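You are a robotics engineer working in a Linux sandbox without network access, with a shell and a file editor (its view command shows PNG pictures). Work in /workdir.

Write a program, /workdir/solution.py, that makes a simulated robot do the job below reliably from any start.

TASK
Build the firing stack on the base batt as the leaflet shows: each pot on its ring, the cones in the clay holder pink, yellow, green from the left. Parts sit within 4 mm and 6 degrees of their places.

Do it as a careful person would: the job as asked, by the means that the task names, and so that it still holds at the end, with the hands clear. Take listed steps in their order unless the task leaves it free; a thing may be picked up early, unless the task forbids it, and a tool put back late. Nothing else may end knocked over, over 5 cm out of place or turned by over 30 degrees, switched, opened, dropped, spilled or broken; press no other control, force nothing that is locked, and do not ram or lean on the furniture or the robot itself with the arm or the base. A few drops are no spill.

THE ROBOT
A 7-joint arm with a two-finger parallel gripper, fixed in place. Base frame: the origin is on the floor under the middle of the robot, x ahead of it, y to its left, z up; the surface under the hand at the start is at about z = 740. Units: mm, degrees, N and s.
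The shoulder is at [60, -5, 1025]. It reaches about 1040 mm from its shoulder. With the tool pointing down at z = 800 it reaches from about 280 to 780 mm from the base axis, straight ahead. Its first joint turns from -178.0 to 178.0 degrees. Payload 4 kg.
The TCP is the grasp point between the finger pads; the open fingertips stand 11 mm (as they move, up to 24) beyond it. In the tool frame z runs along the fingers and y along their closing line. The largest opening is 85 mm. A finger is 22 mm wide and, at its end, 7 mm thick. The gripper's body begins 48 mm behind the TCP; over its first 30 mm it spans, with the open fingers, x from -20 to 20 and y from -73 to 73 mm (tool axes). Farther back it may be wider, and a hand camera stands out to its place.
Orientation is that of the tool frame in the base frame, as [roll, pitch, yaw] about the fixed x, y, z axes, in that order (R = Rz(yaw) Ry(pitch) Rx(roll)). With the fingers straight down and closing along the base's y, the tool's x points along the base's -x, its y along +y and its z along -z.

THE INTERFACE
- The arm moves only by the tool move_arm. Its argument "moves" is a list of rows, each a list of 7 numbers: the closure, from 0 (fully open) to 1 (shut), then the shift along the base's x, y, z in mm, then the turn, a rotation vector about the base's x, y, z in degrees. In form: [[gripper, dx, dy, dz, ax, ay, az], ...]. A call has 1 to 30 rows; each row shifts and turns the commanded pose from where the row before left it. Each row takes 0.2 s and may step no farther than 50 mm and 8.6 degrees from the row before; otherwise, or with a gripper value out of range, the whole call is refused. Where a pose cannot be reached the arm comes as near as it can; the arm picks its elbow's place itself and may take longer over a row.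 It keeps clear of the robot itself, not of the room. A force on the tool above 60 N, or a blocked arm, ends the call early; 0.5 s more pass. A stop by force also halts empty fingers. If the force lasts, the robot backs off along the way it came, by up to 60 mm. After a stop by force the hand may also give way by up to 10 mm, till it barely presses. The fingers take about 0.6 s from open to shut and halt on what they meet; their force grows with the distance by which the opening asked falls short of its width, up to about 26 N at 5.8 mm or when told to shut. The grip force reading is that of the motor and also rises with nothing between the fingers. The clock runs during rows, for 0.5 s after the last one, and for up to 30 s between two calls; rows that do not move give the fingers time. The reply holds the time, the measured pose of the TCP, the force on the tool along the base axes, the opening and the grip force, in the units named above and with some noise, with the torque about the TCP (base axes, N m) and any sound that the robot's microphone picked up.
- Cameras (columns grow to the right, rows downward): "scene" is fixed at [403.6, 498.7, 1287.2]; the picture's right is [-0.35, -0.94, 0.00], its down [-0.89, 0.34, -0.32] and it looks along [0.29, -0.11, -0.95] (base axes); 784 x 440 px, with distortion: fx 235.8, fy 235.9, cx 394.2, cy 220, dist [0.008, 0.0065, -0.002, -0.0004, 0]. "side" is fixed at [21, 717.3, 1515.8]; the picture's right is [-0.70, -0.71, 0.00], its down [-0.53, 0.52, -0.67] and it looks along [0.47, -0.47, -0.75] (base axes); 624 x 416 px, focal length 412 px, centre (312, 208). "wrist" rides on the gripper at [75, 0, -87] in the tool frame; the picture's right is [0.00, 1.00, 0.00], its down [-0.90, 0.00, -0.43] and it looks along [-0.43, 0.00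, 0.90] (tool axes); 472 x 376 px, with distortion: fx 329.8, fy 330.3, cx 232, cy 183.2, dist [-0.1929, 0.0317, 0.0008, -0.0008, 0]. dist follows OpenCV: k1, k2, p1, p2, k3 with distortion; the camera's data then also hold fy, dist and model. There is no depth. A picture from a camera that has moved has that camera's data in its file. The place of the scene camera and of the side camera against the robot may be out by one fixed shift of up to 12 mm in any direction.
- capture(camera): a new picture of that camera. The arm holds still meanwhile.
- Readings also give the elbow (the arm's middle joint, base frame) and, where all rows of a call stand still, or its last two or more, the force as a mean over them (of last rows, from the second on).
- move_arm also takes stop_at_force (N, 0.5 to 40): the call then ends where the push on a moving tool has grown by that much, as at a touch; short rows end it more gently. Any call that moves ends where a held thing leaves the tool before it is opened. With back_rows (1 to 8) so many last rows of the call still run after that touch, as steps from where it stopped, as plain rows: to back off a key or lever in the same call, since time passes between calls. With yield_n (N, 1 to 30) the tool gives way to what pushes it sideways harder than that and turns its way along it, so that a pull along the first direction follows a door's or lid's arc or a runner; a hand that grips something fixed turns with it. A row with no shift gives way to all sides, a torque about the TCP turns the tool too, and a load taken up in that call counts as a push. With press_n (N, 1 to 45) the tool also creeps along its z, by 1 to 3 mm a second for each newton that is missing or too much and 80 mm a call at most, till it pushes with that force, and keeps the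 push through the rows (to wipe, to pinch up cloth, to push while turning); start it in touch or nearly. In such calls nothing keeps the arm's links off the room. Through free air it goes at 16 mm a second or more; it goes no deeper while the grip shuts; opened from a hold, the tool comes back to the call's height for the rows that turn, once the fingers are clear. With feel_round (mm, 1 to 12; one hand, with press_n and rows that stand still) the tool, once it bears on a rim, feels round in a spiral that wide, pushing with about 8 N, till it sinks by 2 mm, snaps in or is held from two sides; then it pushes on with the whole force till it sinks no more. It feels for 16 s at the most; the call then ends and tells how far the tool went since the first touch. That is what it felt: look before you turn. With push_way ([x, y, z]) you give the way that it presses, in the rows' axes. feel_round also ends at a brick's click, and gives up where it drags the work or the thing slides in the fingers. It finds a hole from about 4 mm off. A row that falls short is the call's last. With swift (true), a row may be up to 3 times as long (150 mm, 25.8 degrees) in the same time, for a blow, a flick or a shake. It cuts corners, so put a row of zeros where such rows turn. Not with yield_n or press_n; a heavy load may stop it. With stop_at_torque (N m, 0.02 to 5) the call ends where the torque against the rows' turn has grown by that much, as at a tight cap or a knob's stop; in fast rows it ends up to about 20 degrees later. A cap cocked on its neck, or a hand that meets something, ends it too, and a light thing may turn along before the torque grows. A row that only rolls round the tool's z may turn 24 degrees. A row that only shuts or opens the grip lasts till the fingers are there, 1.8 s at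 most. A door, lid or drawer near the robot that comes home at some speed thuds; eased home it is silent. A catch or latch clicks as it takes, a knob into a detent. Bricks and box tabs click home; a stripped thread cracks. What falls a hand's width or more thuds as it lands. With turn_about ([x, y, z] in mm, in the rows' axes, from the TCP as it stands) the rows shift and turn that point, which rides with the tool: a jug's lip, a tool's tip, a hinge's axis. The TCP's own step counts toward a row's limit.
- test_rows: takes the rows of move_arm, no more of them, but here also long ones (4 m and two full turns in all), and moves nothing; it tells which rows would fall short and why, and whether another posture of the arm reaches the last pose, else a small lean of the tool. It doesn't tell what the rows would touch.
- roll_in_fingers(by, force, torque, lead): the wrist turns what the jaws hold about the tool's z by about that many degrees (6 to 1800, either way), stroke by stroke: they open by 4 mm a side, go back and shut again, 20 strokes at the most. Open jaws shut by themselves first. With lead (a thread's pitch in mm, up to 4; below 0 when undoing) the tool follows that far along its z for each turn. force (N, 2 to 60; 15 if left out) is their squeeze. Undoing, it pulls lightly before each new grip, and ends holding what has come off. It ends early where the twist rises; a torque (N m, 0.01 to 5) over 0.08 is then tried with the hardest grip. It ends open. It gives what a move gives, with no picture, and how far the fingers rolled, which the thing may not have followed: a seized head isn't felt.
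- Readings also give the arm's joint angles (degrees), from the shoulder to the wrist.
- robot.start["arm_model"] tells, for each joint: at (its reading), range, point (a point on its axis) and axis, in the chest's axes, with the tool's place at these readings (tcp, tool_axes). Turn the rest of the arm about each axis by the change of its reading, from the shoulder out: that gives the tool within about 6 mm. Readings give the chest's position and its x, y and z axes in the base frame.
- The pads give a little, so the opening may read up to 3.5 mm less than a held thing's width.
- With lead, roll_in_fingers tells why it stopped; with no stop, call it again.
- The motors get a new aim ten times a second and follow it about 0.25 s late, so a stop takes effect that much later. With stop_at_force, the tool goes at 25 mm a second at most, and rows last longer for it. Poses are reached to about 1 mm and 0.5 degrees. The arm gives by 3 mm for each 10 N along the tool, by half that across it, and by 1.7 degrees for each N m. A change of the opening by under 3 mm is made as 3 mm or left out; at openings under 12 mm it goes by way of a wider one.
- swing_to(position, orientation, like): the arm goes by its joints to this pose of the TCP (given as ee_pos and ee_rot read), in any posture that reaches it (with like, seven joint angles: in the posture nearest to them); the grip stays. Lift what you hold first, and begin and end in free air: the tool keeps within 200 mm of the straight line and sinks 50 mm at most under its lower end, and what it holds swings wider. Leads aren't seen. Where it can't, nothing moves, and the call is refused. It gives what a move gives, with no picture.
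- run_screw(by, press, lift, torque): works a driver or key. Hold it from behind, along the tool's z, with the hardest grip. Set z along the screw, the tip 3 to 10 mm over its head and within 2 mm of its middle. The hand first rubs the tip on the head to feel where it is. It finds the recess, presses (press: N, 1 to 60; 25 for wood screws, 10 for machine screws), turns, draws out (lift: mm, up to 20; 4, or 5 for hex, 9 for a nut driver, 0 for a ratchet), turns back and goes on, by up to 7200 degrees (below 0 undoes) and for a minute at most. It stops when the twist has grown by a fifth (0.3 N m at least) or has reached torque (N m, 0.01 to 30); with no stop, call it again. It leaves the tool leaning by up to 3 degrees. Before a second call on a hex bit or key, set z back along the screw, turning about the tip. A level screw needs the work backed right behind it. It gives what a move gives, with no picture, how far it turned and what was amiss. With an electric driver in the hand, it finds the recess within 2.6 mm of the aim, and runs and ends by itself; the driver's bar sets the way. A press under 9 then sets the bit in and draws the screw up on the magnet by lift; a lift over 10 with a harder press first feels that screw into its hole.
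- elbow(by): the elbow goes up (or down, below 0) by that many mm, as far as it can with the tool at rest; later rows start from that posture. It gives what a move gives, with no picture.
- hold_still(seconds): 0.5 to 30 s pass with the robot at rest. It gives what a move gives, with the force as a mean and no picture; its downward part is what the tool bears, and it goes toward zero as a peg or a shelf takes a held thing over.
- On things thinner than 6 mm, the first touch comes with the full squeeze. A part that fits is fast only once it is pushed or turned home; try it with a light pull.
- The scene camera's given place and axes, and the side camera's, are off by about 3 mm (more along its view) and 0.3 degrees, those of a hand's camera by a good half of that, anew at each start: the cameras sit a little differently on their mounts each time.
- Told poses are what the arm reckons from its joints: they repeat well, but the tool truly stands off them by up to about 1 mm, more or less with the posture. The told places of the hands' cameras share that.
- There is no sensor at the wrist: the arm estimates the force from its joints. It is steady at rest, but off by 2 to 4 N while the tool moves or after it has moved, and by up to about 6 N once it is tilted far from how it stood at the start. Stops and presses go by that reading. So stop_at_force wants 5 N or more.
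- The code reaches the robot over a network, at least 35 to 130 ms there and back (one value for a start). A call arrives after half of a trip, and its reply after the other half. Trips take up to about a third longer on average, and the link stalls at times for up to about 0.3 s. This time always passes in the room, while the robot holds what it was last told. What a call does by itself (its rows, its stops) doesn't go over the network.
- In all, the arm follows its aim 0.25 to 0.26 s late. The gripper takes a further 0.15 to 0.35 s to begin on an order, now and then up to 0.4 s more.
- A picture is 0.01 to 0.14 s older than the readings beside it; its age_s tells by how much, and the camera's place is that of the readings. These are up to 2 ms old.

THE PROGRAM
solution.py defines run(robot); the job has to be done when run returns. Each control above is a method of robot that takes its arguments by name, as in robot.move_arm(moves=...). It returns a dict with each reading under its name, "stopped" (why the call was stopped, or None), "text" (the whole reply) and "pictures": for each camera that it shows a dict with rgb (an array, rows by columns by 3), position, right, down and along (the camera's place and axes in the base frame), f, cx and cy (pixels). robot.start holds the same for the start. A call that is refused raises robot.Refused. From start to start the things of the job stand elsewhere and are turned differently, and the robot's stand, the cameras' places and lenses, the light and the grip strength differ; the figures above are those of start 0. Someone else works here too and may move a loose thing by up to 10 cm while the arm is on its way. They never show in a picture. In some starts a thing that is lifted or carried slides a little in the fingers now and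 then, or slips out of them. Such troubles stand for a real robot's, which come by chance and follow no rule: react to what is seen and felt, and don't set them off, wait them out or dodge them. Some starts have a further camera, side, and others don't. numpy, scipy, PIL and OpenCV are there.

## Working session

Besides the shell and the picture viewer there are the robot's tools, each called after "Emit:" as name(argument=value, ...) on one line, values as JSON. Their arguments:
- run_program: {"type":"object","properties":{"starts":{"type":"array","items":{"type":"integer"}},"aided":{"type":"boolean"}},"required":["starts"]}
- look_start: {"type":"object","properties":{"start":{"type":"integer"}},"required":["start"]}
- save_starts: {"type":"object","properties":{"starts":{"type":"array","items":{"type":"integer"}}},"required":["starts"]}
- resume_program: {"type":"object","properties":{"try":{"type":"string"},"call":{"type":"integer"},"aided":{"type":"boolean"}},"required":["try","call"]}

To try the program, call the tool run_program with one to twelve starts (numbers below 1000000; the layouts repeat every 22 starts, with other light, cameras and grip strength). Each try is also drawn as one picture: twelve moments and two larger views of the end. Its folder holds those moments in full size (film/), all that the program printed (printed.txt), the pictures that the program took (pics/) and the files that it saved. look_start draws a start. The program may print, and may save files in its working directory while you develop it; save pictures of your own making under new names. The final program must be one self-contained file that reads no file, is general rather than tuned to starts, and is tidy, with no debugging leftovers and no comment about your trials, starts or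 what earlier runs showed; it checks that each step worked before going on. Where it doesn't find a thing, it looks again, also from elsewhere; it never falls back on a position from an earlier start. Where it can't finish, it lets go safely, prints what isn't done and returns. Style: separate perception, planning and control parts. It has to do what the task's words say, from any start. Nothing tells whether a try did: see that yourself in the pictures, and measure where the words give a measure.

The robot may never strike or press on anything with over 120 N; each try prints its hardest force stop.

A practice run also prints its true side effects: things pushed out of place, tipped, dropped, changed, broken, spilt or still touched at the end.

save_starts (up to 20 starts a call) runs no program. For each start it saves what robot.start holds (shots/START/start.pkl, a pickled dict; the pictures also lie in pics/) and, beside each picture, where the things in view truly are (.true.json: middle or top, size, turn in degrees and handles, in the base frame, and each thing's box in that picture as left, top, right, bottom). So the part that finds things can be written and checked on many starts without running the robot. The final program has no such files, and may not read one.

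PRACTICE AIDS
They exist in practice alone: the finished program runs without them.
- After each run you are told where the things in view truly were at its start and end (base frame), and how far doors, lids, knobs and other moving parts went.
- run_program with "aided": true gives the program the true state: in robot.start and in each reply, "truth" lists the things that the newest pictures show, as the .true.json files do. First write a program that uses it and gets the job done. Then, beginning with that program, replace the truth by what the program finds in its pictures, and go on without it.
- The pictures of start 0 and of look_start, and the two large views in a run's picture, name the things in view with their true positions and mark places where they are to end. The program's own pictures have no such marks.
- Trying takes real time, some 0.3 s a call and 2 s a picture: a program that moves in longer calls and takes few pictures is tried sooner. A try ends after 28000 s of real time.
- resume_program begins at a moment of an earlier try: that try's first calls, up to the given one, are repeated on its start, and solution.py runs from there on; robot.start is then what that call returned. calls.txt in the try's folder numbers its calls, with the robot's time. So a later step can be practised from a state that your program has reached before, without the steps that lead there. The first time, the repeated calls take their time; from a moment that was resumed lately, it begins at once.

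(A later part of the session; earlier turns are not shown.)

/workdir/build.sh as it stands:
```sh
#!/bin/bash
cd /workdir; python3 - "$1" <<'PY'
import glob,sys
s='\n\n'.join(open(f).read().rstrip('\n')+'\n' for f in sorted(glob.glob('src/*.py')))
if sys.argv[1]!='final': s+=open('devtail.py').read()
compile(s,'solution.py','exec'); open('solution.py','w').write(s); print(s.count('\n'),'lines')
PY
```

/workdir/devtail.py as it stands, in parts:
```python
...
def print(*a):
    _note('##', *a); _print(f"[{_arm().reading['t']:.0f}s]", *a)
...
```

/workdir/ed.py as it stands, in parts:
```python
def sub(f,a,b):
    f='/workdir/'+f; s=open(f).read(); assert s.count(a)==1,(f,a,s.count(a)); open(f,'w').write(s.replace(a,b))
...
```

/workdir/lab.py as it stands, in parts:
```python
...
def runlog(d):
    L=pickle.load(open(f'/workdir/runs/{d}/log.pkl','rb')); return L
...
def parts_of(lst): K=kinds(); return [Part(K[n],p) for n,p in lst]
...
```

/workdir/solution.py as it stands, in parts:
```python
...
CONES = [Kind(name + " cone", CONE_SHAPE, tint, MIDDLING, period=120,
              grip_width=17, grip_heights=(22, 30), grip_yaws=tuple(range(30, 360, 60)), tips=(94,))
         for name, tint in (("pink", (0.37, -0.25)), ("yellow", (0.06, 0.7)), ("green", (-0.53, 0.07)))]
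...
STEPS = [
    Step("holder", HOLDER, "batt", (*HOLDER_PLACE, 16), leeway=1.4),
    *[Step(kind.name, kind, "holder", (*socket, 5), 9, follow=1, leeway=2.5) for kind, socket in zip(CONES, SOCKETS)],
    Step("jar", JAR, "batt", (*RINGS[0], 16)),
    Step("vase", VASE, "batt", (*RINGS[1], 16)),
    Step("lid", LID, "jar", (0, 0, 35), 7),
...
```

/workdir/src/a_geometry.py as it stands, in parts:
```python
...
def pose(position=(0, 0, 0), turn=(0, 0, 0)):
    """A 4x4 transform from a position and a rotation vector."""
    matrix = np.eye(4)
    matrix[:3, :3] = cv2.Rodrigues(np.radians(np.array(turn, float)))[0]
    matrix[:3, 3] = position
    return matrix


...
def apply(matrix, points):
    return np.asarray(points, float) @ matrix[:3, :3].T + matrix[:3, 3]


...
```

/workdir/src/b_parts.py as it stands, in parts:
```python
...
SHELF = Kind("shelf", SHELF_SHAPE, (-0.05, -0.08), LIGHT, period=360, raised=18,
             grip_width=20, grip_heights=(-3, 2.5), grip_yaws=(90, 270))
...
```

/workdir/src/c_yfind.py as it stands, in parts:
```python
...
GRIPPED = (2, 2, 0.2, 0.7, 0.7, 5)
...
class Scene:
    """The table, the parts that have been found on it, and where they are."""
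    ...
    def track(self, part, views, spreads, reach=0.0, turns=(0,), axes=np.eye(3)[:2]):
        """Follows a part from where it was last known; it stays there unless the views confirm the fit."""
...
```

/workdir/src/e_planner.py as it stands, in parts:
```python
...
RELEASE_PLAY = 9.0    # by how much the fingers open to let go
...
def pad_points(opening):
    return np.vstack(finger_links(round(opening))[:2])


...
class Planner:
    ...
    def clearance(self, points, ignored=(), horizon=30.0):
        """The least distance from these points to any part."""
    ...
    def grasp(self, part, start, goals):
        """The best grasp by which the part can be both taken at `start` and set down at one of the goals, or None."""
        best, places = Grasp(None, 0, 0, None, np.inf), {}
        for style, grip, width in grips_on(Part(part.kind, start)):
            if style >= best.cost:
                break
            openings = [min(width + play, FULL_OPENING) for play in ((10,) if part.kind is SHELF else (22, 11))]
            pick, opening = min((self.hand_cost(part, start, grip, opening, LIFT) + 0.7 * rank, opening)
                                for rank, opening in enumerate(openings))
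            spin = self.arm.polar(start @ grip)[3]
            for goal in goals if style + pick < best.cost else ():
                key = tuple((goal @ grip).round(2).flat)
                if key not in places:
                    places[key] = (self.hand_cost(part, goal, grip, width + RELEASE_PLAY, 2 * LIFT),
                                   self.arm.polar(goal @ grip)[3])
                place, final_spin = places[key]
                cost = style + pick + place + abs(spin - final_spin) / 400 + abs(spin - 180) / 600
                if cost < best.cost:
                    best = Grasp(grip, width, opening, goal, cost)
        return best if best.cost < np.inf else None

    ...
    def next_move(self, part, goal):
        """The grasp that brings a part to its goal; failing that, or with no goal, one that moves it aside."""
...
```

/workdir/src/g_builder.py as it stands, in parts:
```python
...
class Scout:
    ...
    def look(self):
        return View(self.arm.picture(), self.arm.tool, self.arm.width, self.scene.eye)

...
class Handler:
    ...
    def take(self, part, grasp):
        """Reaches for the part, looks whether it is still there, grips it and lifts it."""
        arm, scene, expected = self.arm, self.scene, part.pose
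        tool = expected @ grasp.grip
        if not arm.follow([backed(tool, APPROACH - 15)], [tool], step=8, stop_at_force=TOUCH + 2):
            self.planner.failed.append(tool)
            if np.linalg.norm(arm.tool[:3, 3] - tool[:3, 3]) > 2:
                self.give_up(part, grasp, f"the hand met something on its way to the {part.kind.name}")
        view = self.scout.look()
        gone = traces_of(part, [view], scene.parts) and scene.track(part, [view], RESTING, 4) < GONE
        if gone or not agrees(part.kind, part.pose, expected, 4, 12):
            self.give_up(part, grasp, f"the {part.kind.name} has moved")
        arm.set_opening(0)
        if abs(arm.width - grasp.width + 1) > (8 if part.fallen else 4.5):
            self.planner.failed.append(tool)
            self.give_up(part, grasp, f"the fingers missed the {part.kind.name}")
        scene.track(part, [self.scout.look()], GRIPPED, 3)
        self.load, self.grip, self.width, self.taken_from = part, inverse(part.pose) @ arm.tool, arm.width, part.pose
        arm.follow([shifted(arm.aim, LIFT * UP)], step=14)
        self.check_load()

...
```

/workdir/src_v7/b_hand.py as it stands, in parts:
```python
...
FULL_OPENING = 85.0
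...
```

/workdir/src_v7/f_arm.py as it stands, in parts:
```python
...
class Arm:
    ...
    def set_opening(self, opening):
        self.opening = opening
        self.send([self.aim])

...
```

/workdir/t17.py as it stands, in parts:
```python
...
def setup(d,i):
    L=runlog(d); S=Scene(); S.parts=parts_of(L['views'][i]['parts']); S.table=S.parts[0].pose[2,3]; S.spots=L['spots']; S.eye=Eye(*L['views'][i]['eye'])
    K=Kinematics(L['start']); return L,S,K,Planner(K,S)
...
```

View /workdir/v/a.png

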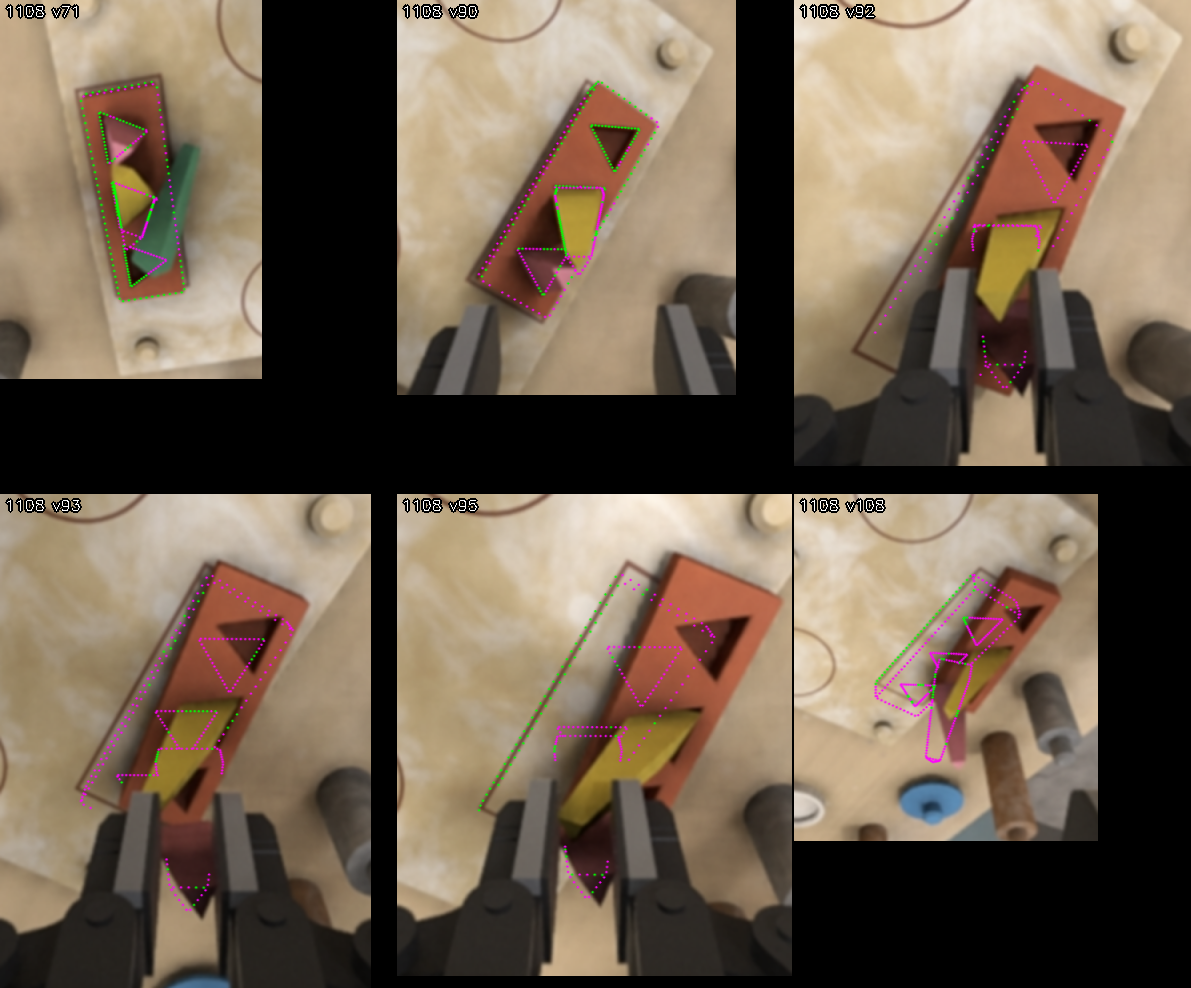

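```bash
cd /workdir; python3 - <<'E'
from ed import *
sub('src/e_planner.py','''            openings = [min(width + play, FULL_OPENING) for play in ((10,) if part.kind is SHELF else (22, 11))]
''','''            closing = np.vstack([pad_points(width), pad_points(width + RELEASE_PLAY)])
            if self.clearance(apply(start @ grip, closing), (part,), 1) < 0:
                continue
            openings = [min(width + play, FULL_OPENING) for play in ((10,) if part.kind is SHELF else (22, 11))]
''')
sub('src/g_builder.py','''        arm.set_opening(0)
        if abs(arm.width''','''        arm.set_opening(grasp.width - 12 if part.fallen and grasp.width > 25 else 0)  # so that a miss shoves nothing
        if abs(arm.width''')
sub('src/g_builder.py','''        scene.track(part, [self.scout.look()], GRIPPED, 3)
''','''        arm.opening = 0
        scene.track(part, [self.scout.look()], GRIPPED, 3)
''')
E
cat src/b_hand.py; cat t17.py; cat > t75.py <<'E'
from t17 import *
def go(d,i,name):
    L,S,K,P=setup(d,i); P.failed=[]
    t=[t for t in L['tracks'] if t['view']==i and t['kind']==name][0]
    c=min((p for p in S.parts if p.kind.name==name),key=lambda p:np.linalg.norm(p.pose[:3,3]-t['after'][:3,3]))
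    g=P.next_move(c,None); print(d,name,g and (g.width,g.opening,round(g.cost,1),(c.pose@g.grip)[:3,1:].T.round(2)))
go('046_start1101',120,'vase'); go('046_start1108',90,'yellow cone'); go('046_start1111',35,'pink cone')
# the usual grasps: how near do the closing pads come to other parts?
import collections; M=collections.defaultdict(list)
for d in sorted(glob.glob('runs/040_*')):
    L=runlog(d[5:])
    for t in L['tracks']:
        if t['by']=='take' and t['spreads']==GRIPPED:
            e=L['views'][t['view']]; S=Scene(); S.parts=parts_of(e['parts']); P=Planner(None,S)
            c=min((p for p in S.parts if p.kind.name==t['kind']),key=lambda p:np.linalg.norm(p.pose[:3,3]-t['after'][:3,3])); w=c.kind.grip_width
            M[t['kind']].append(P.clearance(apply(e['tool'],np.vstack([pad_points(w),pad_points(w+9)])),(c,),30))
print({k:round(min(v),1) for k,v in M.items()})
E
python3 t75.py
```

```text
# ======================================================================================
# Models: the hand
# ======================================================================================

FULL_OPENING = 85.0
CAMERA_MOUNT = pose((75, 0, -87), (0, -25.5, 0)) @ pose(turn=(0, 0, 90))


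def finger_reach(opening):
    """How far the fingertips stand beyond the TCP; they swing on 57 mm links."""
    return 24.5 - 57.15 + np.sqrt(57.15 ** 2 - ((opening - 12) / 2) ** 2)


def bar(start, end, half_thickness, half_width, spacing):
    """Surface points of a box that runs between two (y, z) places of the tool frame."""
    start, end = np.array([0, *start], float), np.array([0, *end], float)
    half_axes = np.array([(half_width, 0, 0), np.cross((half_thickness, 0, 0), unit(end - start)), (end - start) / 2])
    ticks = [np.linspace(-1, 1, int(np.ceil(2 * np.linalg.norm(axis) / spacing)) + 1) for axis in half_axes]
    grid = np.stack(np.meshgrid(*ticks), -1).reshape(-1, 3)
    return (start + end) / 2 + grid[np.abs(grid).max(1) == 1] @ half_axes


@functools.lru_cache(maxsize=None)
def finger_links(opening):
    """The convex pieces of both fingers as point clouds; the two pads come first."""
    y, z = opening / 2, finger_reach(opening)
    pieces = [bar((y + 3.6, z), (y + 3.6, z - 38), 3.6, 11, 4),
              bar((y + 8, z - 8), (y + 15, z - 48), 6, 8, 5),
              bar((y + 9, z - 43), (11, -86), 7, 19.5, 8),
              bar((y + 2, z - 46), (y + 33, z - 51), 8, 13.5, 8),
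              bar((y + 26, z - 48), (61, -96), 8, 13.5, 8)]
    return [piece * (1, side, 1) for piece in pieces for side in (1, -1)]


HAND_BODY = np.vstack([bar((0, -76), (0, -200), 42, 38, 14),
                       bar((0, -78), (0, -124), 17, 21, 10) + (80, 0, 0),
                       bar((0, -78), (0, -126), 20, 11, 10) - (49, 0, 0),
                       bar((0, -165), (0, -205), 45, 25, 15) + (66, 0, 0)])
from lab import *
def setup(d,i):
    L=runlog(d); S=Scene(); S.parts=parts_of(L['views'][i]['parts']); S.table=S.parts[0].pose[2,3]; S.spots=L['spots']; S.eye=Eye(*L['views'][i]['eye'])
    K=Kinematics(L['start']); return L,S,K,Planner(K,S)
def why(P,part,place,grip,opening,rise):
    tool=place@grip; st=[P.arm.strain(at) for at in (tool, shifted(tool, rise * UP), backed(tool, APPROACH))]
    hand=apply(tool,hand_points(opening)); way=np.vstack([hand - tool[:3, 2] * back for back in (0, 12, 30, APPROACH)])
    return f"strain {np.round(st,1)} post {np.round(P.arm.posture(tool))} spin {P.arm.polar(tool)[3]:.0f} low {hand[:,2].min()-P.scene.table:.1f} room {P.clearance(way,(part,)):.1f} self {part.kind.shape.gap(apply(inverse(place), way)).min():.1f}"
if __name__=='__main__':
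    L,S,K,P=setup('017_start23',20)
    h=Part(HOLDER,upright(179,-708,740,-169)); S.parts=[p for p in S.parts if p.kind is not HOLDER]+[h]
    print([(p.kind.name,p.pose[:2,3].round(),round(yaw_of(p.pose))) for p in S.parts if np.linalg.norm(p.middle-h.middle)<170])
    for style,g in grips_on(h,S.table): print(round(style,1),why(P,h,h.pose,g,43,LIFT))
    ims=[u8(getview(L,i)) for i in (24,25)]
    cv2.imwrite('v/a.png',np.hstack(ims)[...,::-1])
046_start1101 vase (np.float64(66.0), 85.0, np.float64(3.9), array([[  -0.99,    0.17,    0.  ],
       [  -0.  ,    0.  ,   -1.  ],
       [  61.79, -512.3 ,  773.83]]))
046_start1108 yellow cone None
046_start1111 pink cone (np.float64(58.0), np.float64(80.0), np.float64(10.9), array([[ -0.92,   0.01,   0.39],
       [ -0.36,   0.33,  -0.87],
       [535.16, -46.69, 794.39]]))
{'cone holder': np.float64(2.4), 'pink cone': np.float64(9.1), 'yellow cone': np.float64(9.6), 'green cone': np.float64(9.1), 'jar': np.float64(20.1), 'vase': np.float64(17.4), 'lid': 30, 'tall prop': np.float64(17.7), 'shelf': np.float64(25.7), 'dish': np.float64(25.6), 'cup': np.float64(19.0), 'bowl': np.float64(24.5), 'short prop': np.float64(21.8)}
```

```bash
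cd /workdir; ./build.sh; cat faults4.py >> solution.py; cat >> solution.py <<'E'
_DROPS = lambda r: [*r.choice([k.name for k in CONES], 2, replace=False), r.choice(["jar", "vase"])]
TRIES_PER_STEP, SETBACKS_IN_ALL = 5, 8
STEPS[:] = STEPS[:6]
_SEED = 7
E
python3 -c "import solution"
```

```text
2142 lines
```

Emit:
run_program(starts=[1101,1108,1111,1109,1112,1116,1118,1119], aided=true)

```text
start 1101: the program ran to its end; ended at 469 s after 271 calls; force stops 0; side effects: none; picture: runs/047_start1101/film.png
truly, at the start (base frame, mm): base batt middle [229.0, -507.0, 752.0], turned 170.0 degrees; tall kiln prop middle [442.0, -457.0, 787.0], turned 65.0 degrees; tall kiln prop middle [229.0, -354.0, 787.0], turned 24.0 degrees; tall kiln prop middle [279.0, -368.0, 787.0], turned 81.0 degrees; short kiln prop middle [406.0, -353.0, 773.0], turned -2.0 degrees; short kiln prop middle [-49.0, -387.0, 773.0], turned 56.0 degrees; short kiln prop middle [174.0, -360.0, 773.0], turned -17.0 degrees; slotted shelf middle [505.0, -615.0, 762.0], turned 180.0 degrees; slotted shelf middle [-5.0, -639.0, 762.0], turned 175.0 degrees; cone holder middle [177.0, -648.0, 747.0], turned 178.0 degrees; firing cone middle [283.0, -668.0, 769.0], turned 172.0 degrees; firing cone middle [379.0, -421.0, 769.0], turned -81.0 degrees; firing cone middle [323.0, -673.0, 769.0], turned 172.0 degrees; salt jar middle [472.0, -384.0, 761.0], turned 140.0 degrees; salt jar lid middle [598.0, -443.0, 753.0], turned 141.0 degrees; bud vase middle [-52.0, -490.0, 773.0], turned -161.0 degrees
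truly, at the end (base frame, mm): base batt middle [229.0, -507.0, 752.0], turned 170.0 degrees; tall kiln prop middle [442.0, -457.0, 787.0], turned 65.0 degrees; tall kiln prop middle [229.0, -354.0, 787.0], turned 24.0 degrees; tall kiln prop middle [279.0, -368.0, 787.0], turned 81.0 degrees; short kiln prop middle [406.0, -353.0, 773.0], turned -2.0 degrees; short kiln prop middle [-49.0, -387.0, 773.0], turned 56.0 degrees; short kiln prop middle [174.0, -360.0, 773.0], turned -17.0 degrees; slotted shelf middle [505.0, -615.0, 762.0], turned 180.0 degrees; slotted shelf middle [-5.0, -639.0, 762.0], turned 175.0 degrees; cone holder middle [238.0, -459.0, 763.0], turned 169.0 degrees; firing cone middle [267.0, -464.0, 790.0], turned 170.0 degrees; firing cone middle [236.0, -455.0, 790.0], turned 50.0 degrees; firing cone middle [211.0, -450.0, 790.0], turned -70.0 degrees; salt jar middle [289.0, -542.0, 777.0], turned 115.0 degrees; salt jar lid middle [598.0, -443.0, 753.0], turned 141.0 degrees; bud vase middle [160.0, -519.0, 789.0], turned -134.0 degrees
[125s] Setback: the yellow cone was dropped.
[310s] Setback: the green cone was dropped.
[415s] Setback: the vase was dropped.
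[469s] The stack is built.

start 1108: the program ran to its end; ended at 604 s after 323 calls; force stops 0; side effects: none; picture: runs/047_start1108/film.png
truly, at the start (base frame, mm): base batt middle [479.0, -242.0, 752.0], turned -138.0 degrees; tall kiln prop middle [814.0, 105.0, 787.0], turned -153.0 degrees; tall kiln prop middle [426.0, -86.0, 787.0], turned -92.0 degrees; tall kiln prop middle [554.0, 14.0, 787.0], turned 51.0 degrees; short kiln prop middle [391.0, -138.0, 773.0], turned 83.0 degrees; short kiln prop middle [368.0, -329.0, 773.0], turned 134.0 degrees; short kiln prop middle [332.0, -190.0, 773.0], turned -47.0 degrees; slotted shelf middle [774.0, -86.0, 762.0], turned -134.0 degrees; slotted shelf middle [413.0, -511.0, 762.0], turned -124.0 degrees; cone holder middle [584.0, -411.0, 747.0], turned 64.0 degrees; firing cone middle [525.0, -357.0, 769.0], turned -26.0 degrees; firing cone middle [715.0, -218.0, 769.0], turned -112.0 degrees; firing cone middle [801.0, -218.0, 769.0], turned -43.0 degrees; salt jar middle [684.0, 66.0, 761.0], turned -174.0 degrees; salt jar lid middle [489.0, -33.0, 753.0], turned 30.0 degrees; bud vase middle [197.0, -430.0, 773.0], turned 84.0 degrees
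truly, at the end (base frame, mm): base batt middle [479.0, -242.0, 752.0], turned -138.0 degrees; tall kiln prop middle [814.0, 105.0, 787.0], turned -153.0 degrees; tall kiln prop middle [426.0, -86.0, 787.0], turned -92.0 degrees; tall kiln prop middle [554.0, 14.0, 787.0], turned 51.0 degrees; short kiln prop middle [391.0, -138.0, 773.0], turned 83.0 degrees; short kiln prop middle [368.0, -329.0, 773.0], turned 134.0 degrees; short kiln prop middle [332.0, -190.0, 773.0], turned -47.0 degrees; slotted shelf middle [774.0, -86.0, 762.0], turned -134.0 degrees; slotted shelf middle [413.0, -511.0, 762.0], turned -124.0 degrees; cone holder middle [446.0, -205.0, 763.0], turned -138.0 degrees; firing cone middle [468.0, -185.0, 790.0], turned -138.0 degrees; firing cone middle [446.0, -205.0, 790.0], turned -138.0 degrees; firing cone middle [424.0, -225.0, 790.0], turned -138.0 degrees; salt jar middle [546.0, -217.0, 777.0], turned 149.0 degrees; salt jar lid middle [489.0, -33.0, 753.0], turned 30.0 degrees; bud vase middle [446.0, -304.0, 789.0], turned 117.0 degrees
[106s] Setback: the pink cone was dropped.
[168s] Setback: the pink cone slipped out of the fingers.
[221s] Setback: the pink cone slipped out of the fingers.
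[352s] Setback: the yellow cone was dropped.
[512s] Setback: the jar has moved.
[564s] Setback: the jar was dropped.
[604s] The stack is built.

start 1111: the program ran to its end; ended at 552 s after 308 calls; force stops 0; side effects: none; picture: runs/047_start1111/film.png
truly, at the start (base frame, mm): base batt middle [473.0, -8.0, 752.0], turned -1.0 degrees; tall kiln prop middle [365.0, 302.0, 787.0], turned 161.0 degrees; tall kiln prop middle [547.0, 400.0, 787.0], turned -34.0 degrees; tall kiln prop middle [358.0, 152.0, 787.0], turned -119.0 degrees; short kiln prop middle [493.0, -122.0, 773.0], turned 112.0 degrees; short kiln prop middle [369.0, -189.0, 773.0], turned -168.0 degrees; short kiln prop middle [524.0, -191.0, 773.0], turned 27.0 degrees; slotted shelf middle [625.0, 216.0, 762.0], turned -89.0 degrees; slotted shelf middle [633.0, -342.0, 762.0], turned -91.0 degrees; cone holder middle [663.0, -132.0, 747.0], turned -109.0 degrees; firing cone middle [732.0, -69.0, 769.0], turned 86.0 degrees; firing cone middle [734.0, -10.0, 769.0], turned 142.0 degrees; firing cone middle [734.0, 102.0, 769.0], turned 9.0 degrees; salt jar middle [460.0, 293.0, 761.0], turned -151.0 degrees; salt jar lid middle [412.0, 418.0, 753.0], turned -19.0 degrees; bud vase middle [448.0, -438.0, 773.0], turned 131.0 degrees
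truly, at the end (base frame, mm): base batt middle [473.0, -8.0, 752.0], turned -1.0 degrees; tall kiln prop middle [365.0, 302.0, 787.0], turned 161.0 degrees; tall kiln prop middle [547.0, 400.0, 787.0], turned -34.0 degrees; tall kiln prop middle [358.0, 152.0, 787.0], turned -119.0 degrees; short kiln prop middle [493.0, -122.0, 773.0], turned 112.0 degrees; short kiln prop middle [369.0, -189.0, 773.0], turned -168.0 degrees; short kiln prop middle [524.0, -191.0, 773.0], turned 27.0 degrees; slotted shelf middle [625.0, 216.0, 762.0], turned -89.0 degrees; slotted shelf middle [633.0, -342.0, 762.0], turned -91.0 degrees; cone holder middle [474.0, -57.0, 763.0], turned 0.0 degrees; firing cone middle [442.0, -61.0, 790.0], turned 118.0 degrees; firing cone middle [475.0, -56.0, 790.0], turned 0.0 degrees; firing cone middle [505.0, -58.0, 790.0], turned 0.0 degrees; salt jar middle [408.0, 17.0, 777.0], turned 178.0 degrees; salt jar lid middle [412.0, 418.0, 753.0], turned -19.0 degrees; bud vase middle [539.0, 16.0, 789.0], turned -177.0 degrees
[136s] Setback: the yellow cone was dropped.
[267s] Setback: the green cone was dropped.
[440s] Setback: the vase was dropped.
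[552s] The stack is built.

start 1109: the program ran to its end; ended at 665 s after 349 calls; force stops 0; side effects: none; picture: runs/047_start1109/film.png
truly, at the start (base frame, mm): base batt middle [262.0, -516.0, 752.0], turned -172.0 degrees; tall kiln prop middle [149.0, -390.0, 787.0], turned 153.0 degrees; tall kiln prop middle [547.0, -412.0, 787.0], turned -63.0 degrees; tall kiln prop middle [509.0, -354.0, 787.0], turned -71.0 degrees; short kiln prop middle [32.0, -389.0, 773.0], turned 149.0 degrees; short kiln prop middle [99.0, -442.0, 773.0], turned -62.0 degrees; short kiln prop middle [44.0, -484.0, 773.0], turned -178.0 degrees; slotted shelf middle [526.0, -587.0, 762.0], turned 159.0 degrees; slotted shelf middle [-5.0, -615.0, 762.0], turned 180.0 degrees; cone holder middle [137.0, -715.0, 747.0], turned 21.0 degrees; firing cone middle [262.0, -735.0, 769.0], turned -142.0 degrees; firing cone middle [453.0, -732.0, 769.0], turned 63.0 degrees; firing cone middle [286.0, -668.0, 769.0], turned -167.0 degrees; salt jar middle [617.0, -410.0, 761.0], turned -100.0 degrees; salt jar lid middle [214.0, -376.0, 753.0], turned -14.0 degrees; bud vase middle [-172.0, -421.0, 773.0], turned -86.0 degrees
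truly, at the end (base frame, mm): base batt middle [262.0, -516.0, 752.0], turned -172.0 degrees; tall kiln prop middle [149.0, -390.0, 787.0], turned 153.0 degrees; tall kiln prop middle [547.0, -412.0, 787.0], turned -63.0 degrees; tall kiln prop middle [509.0, -354.0, 787.0], turned -71.0 degrees; short kiln prop middle [32.0, -389.0, 773.0], turned 149.0 degrees; short kiln prop middle [99.0, -442.0, 773.0], turned -62.0 degrees; short kiln prop middle [44.0, -484.0, 773.0], turned -178.0 degrees; slotted shelf middle [526.0, -587.0, 762.0], turned 159.0 degrees; slotted shelf middle [-5.0, -615.0, 762.0], turned 180.0 degrees; cone holder middle [254.0, -467.0, 763.0], turned -173.0 degrees; firing cone middle [284.0, -463.0, 790.0], turned -173.0 degrees; firing cone middle [252.0, -463.0, 790.0], turned 67.0 degrees; firing cone middle [226.0, -467.0, 790.0], turned -53.0 degrees; salt jar middle [330.0, -531.0, 777.0], turned 118.0 degrees; salt jar lid middle [214.0, -376.0, 753.0], turned -14.0 degrees; bud vase middle [200.0, -548.0, 789.0], turned -49.0 degrees
[102s] Setback: the pink cone was dropped.
[265s] Setback: the yellow cone was dropped.
[556s] Setback: the jar was dropped.
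[664s] The stack is built.

start 1112: the program ran to its end; ended at 597 s after 331 calls; force stops 0; side effects: none; picture: runs/047_start1112/film.png
truly, at the start (base frame, mm): base batt middle [469.0, 84.0, 752.0], turned -98.0 degrees; tall kiln prop middle [705.0, 103.0, 787.0], turned -2.0 degrees; tall kiln prop middle [383.0, 430.0, 787.0], turned -17.0 degrees; tall kiln prop middle [333.0, 434.0, 787.0], turned -30.0 degrees; short kiln prop middle [436.0, -283.0, 773.0], turned 86.0 degrees; short kiln prop middle [402.0, -60.0, 773.0], turned 26.0 degrees; short kiln prop middle [377.0, -287.0, 773.0], turned -30.0 degrees; slotted shelf middle [590.0, 359.0, 762.0], turned -87.0 degrees; slotted shelf middle [611.0, -188.0, 762.0], turned -96.0 degrees; cone holder middle [652.0, 30.0, 747.0], turned 162.0 degrees; firing cone middle [649.0, 142.0, 769.0], turned 95.0 degrees; firing cone middle [711.0, 193.0, 769.0], turned 99.0 degrees; firing cone middle [725.0, 145.0, 769.0], turned 8.0 degrees; salt jar middle [453.0, 297.0, 761.0], turned 74.0 degrees; salt jar lid middle [336.0, 137.0, 753.0], turned 1.0 degrees; bud vase middle [313.0, -297.0, 773.0], turned 170.0 degrees
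truly, at the end (base frame, mm): base batt middle [469.0, 84.0, 752.0], turned -98.0 degrees; tall kiln prop middle [705.0, 103.0, 787.0], turned -2.0 degrees; tall kiln prop middle [383.0, 430.0, 787.0], turned -17.0 degrees; tall kiln prop middle [333.0, 434.0, 787.0], turned -30.0 degrees; short kiln prop middle [436.0, -283.0, 773.0], turned 86.0 degrees; short kiln prop middle [402.0, -60.0, 773.0], turned 26.0 degrees; short kiln prop middle [377.0, -287.0, 773.0], turned -30.0 degrees; slotted shelf middle [590.0, 359.0, 762.0], turned -87.0 degrees; slotted shelf middle [611.0, -188.0, 762.0], turned -96.0 degrees; cone holder middle [419.0, 91.0, 763.0], turned -97.0 degrees; firing cone middle [419.0, 119.0, 790.0], turned 143.0 degrees; firing cone middle [416.0, 94.0, 790.0], turned 23.0 degrees; firing cone middle [411.0, 59.0, 790.0], turned 144.0 degrees; salt jar middle [502.0, 146.0, 777.0], turned 49.0 degrees; salt jar lid middle [336.0, 137.0, 753.0], turned 1.0 degrees; bud vase middle [483.0, 15.0, 789.0], turned -135.0 degrees
[138s] Setback: the yellow cone was dropped.
[314s] Setback: the green cone was dropped.
[359s] Setback: the fingers missed the green cone.
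[521s] Setback: the jar was dropped.
[596s] The stack is built.

start 1116: the program ran to its end; ended at 600 s after 321 calls; force stops 0; side effects: none; picture: runs/047_start1116/film.png
truly, at the start (base frame, mm): base batt middle [585.0, -144.0, 752.0], turned -138.0 degrees; tall kiln prop middle [735.0, 88.0, 787.0], turned -57.0 degrees; tall kiln prop middle [518.0, 4.0, 787.0], turned 78.0 degrees; tall kiln prop middle [636.0, 102.0, 787.0], turned 33.0 degrees; short kiln prop middle [208.0, -411.0, 773.0], turned 85.0 degrees; short kiln prop middle [624.0, -294.0, 773.0], turned -62.0 degrees; short kiln prop middle [209.0, -301.0, 773.0], turned 61.0 degrees; slotted shelf middle [840.0, -56.0, 762.0], turned -131.0 degrees; slotted shelf middle [455.0, -395.0, 762.0], turned -141.0 degrees; cone holder middle [601.0, -404.0, 747.0], turned -153.0 degrees; firing cone middle [749.0, -315.0, 769.0], turned 33.0 degrees; firing cone middle [723.0, -345.0, 769.0], turned -132.0 degrees; firing cone middle [688.0, -301.0, 769.0], turned 104.0 degrees; salt jar middle [730.0, 197.0, 761.0], turned -15.0 degrees; salt jar lid middle [903.0, 172.0, 753.0], turned 115.0 degrees; bud vase middle [249.0, -353.0, 773.0], turned 132.0 degrees
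truly, at the end (base frame, mm): base batt middle [585.0, -144.0, 752.0], turned -138.0 degrees; tall kiln prop middle [735.0, 88.0, 787.0], turned -57.0 degrees; tall kiln prop middle [518.0, 4.0, 787.0], turned 78.0 degrees; tall kiln prop middle [636.0, 102.0, 787.0], turned 33.0 degrees; short kiln prop middle [208.0, -411.0, 773.0], turned 85.0 degrees; short kiln prop middle [624.0, -294.0, 773.0], turned -62.0 degrees; short kiln prop middle [209.0, -301.0, 773.0], turned 61.0 degrees; slotted shelf middle [840.0, -56.0, 762.0], turned -131.0 degrees; slotted shelf middle [454.0, -395.0, 762.0], turned -141.0 degrees; cone holder middle [553.0, -108.0, 763.0], turned -138.0 degrees; firing cone middle [573.0, -83.0, 790.0], turned -18.0 degrees; firing cone middle [553.0, -108.0, 790.0], turned -137.0 degrees; firing cone middle [531.0, -128.0, 790.0], turned -137.0 degrees; salt jar middle [651.0, -117.0, 777.0], turned -176.0 degrees; salt jar lid middle [903.0, 172.0, 753.0], turned 115.0 degrees; bud vase middle [552.0, -207.0, 789.0], turned 174.0 degrees
[112s] Setback: the pink cone was dropped.
[243s] Setback: the yellow cone was dropped.
[438s] Setback: the jar was dropped.
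[600s] The stack is built.

start 1118: the program ran to its end; ended at 624 s after 344 calls; force stops 0; side effects: none; picture: runs/047_start1118/film.png
truly, at the start (base frame, mm): base batt middle [258.0, -458.0, 752.0], turned 177.0 degrees; tall kiln prop middle [663.0, -476.0, 787.0], turned -172.0 degrees; tall kiln prop middle [361.0, -665.0, 787.0], turned 150.0 degrees; tall kiln prop middle [465.0, -309.0, 787.0], turned -109.0 degrees; short kiln prop middle [-8.0, -347.0, 773.0], turned 45.0 degrees; short kiln prop middle [-137.0, -368.0, 773.0], turned 143.0 degrees; short kiln prop middle [172.0, -344.0, 773.0], turned 31.0 degrees; slotted shelf middle [527.0, -557.0, 762.0], turned -177.0 degrees; slotted shelf middle [-1.0, -617.0, 762.0], turned 178.0 degrees; cone holder middle [169.0, -609.0, 747.0], turned -49.0 degrees; firing cone middle [286.0, -606.0, 769.0], turned -172.0 degrees; firing cone middle [366.0, -594.0, 769.0], turned -172.0 degrees; firing cone middle [255.0, -675.0, 769.0], turned -159.0 degrees; salt jar middle [699.0, -411.0, 761.0], turned -82.0 degrees; salt jar lid middle [484.0, -380.0, 753.0], turned -78.0 degrees; bud vase middle [-168.0, -620.0, 773.0], turned -96.0 degrees
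truly, at the end (base frame, mm): base batt middle [258.0, -458.0, 752.0], turned 177.0 degrees; tall kiln prop middle [663.0, -476.0, 787.0], turned -172.0 degrees; tall kiln prop middle [361.0, -665.0, 787.0], turned 150.0 degrees; tall kiln prop middle [465.0, -309.0, 787.0], turned -109.0 degrees; short kiln prop middle [-8.0, -347.0, 773.0], turned 45.0 degrees; short kiln prop middle [-137.0, -368.0, 773.0], turned 143.0 degrees; short kiln prop middle [172.0, -344.0, 773.0], turned 31.0 degrees; slotted shelf middle [527.0, -557.0, 762.0], turned -177.0 degrees; slotted shelf middle [-1.0, -617.0, 762.0], turned 178.0 degrees; cone holder middle [261.0, -409.0, 763.0], turned 178.0 degrees; firing cone middle [289.0, -406.0, 790.0], turned 57.0 degrees; firing cone middle [260.0, -409.0, 790.0], turned 178.0 degrees; firing cone middle [229.0, -404.0, 790.0], turned 58.0 degrees; salt jar middle [323.0, -485.0, 777.0], turned -97.0 degrees; salt jar lid middle [484.0, -380.0, 753.0], turned -78.0 degrees; bud vase middle [191.0, -480.0, 789.0], turned -53.0 degrees
[115s] Setback: the pink cone was dropped.
[356s] Setback: the green cone was dropped.
[539s] Setback: the jar was dropped.
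[624s] The stack is built.

start 1119: the program ran to its end; ended at 670 s after 363 calls; force stops 0; side effects: none; picture: runs/047_start1119/film.png
truly, at the start (base frame, mm): base batt middle [405.0, 330.0, 752.0], turned -44.0 degrees; tall kiln prop middle [302.0, 215.0, 787.0], turned -15.0 degrees; tall kiln prop middle [258.0, 271.0, 787.0], turned -53.0 degrees; tall kiln prop middle [286.0, 403.0, 787.0], turned 136.0 degrees; short kiln prop middle [525.0, -21.0, 773.0], turned -108.0 degrees; short kiln prop middle [778.0, 28.0, 773.0], turned 95.0 degrees; short kiln prop middle [382.0, 193.0, 773.0], turned -77.0 degrees; slotted shelf middle [253.0, 563.0, 762.0], turned -39.0 degrees; slotted shelf middle [679.0, 214.0, 762.0], turned -57.0 degrees; cone holder middle [561.0, 359.0, 747.0], turned -69.0 degrees; firing cone middle [489.0, 497.0, 769.0], turned -147.0 degrees; firing cone middle [339.0, 453.0, 769.0], turned -166.0 degrees; firing cone middle [353.0, 628.0, 769.0], turned -39.0 degrees; salt jar middle [-1.0, 554.0, 761.0], turned 62.0 degrees; salt jar lid middle [126.0, 417.0, 753.0], turned -90.0 degrees; bud vase middle [640.0, -60.0, 773.0], turned -88.0 degrees
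truly, at the end (base frame, mm): base batt middle [405.0, 330.0, 752.0], turned -44.0 degrees; tall kiln prop middle [302.0, 215.0, 787.0], turned -15.0 degrees; tall kiln prop middle [258.0, 271.0, 787.0], turned -53.0 degrees; tall kiln prop middle [286.0, 403.0, 787.0], turned 136.0 degrees; short kiln prop middle [525.0, -21.0, 773.0], turned -108.0 degrees; short kiln prop middle [778.0, 28.0, 773.0], turned 95.0 degrees; short kiln prop middle [680.0, -172.0, 773.0], turned -123.0 degrees; slotted shelf middle [253.0, 563.0, 762.0], turned -39.0 degrees; slotted shelf middle [679.0, 214.0, 762.0], turned -57.0 degrees; cone holder middle [371.0, 295.0, 763.0], turned -45.0 degrees; firing cone middle [349.0, 311.0, 790.0], turned -164.0 degrees; firing cone middle [370.0, 289.0, 790.0], turned -165.0 degrees; firing cone middle [388.0, 272.0, 790.0], turned 75.0 degrees; salt jar middle [375.0, 393.0, 777.0], turned 18.0 degrees; salt jar lid middle [126.0, 417.0, 753.0], turned -90.0 degrees; bud vase middle [469.0, 300.0, 789.0], turned -44.0 degrees
[108s] Setback: the pink cone was dropped.
[195s] Setback: the yellow cone does not sit right.
[252s] Setback: the green cone was dropped.
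[324s] Setback: no grasp suits the green cone.
[415s] Setback: the green cone slipped out of the fingers.
[612s] Setback: the vase was dropped.
[670s] The stack is built.
```

```bash
cd /workdir; cp -r src src_v8; ./build.sh; cat faults4.py >> solution.py; cat >> solution.py <<'E'
_DROPS = lambda r: r.choice([s.name for s in STEPS[6:]], 3, replace=False)
TRIES_PER_STEP, SETBACKS_IN_ALL = 4, 7
_SEED = 11
E
python3 -c "import solution"
```

```text
2142 lines
```

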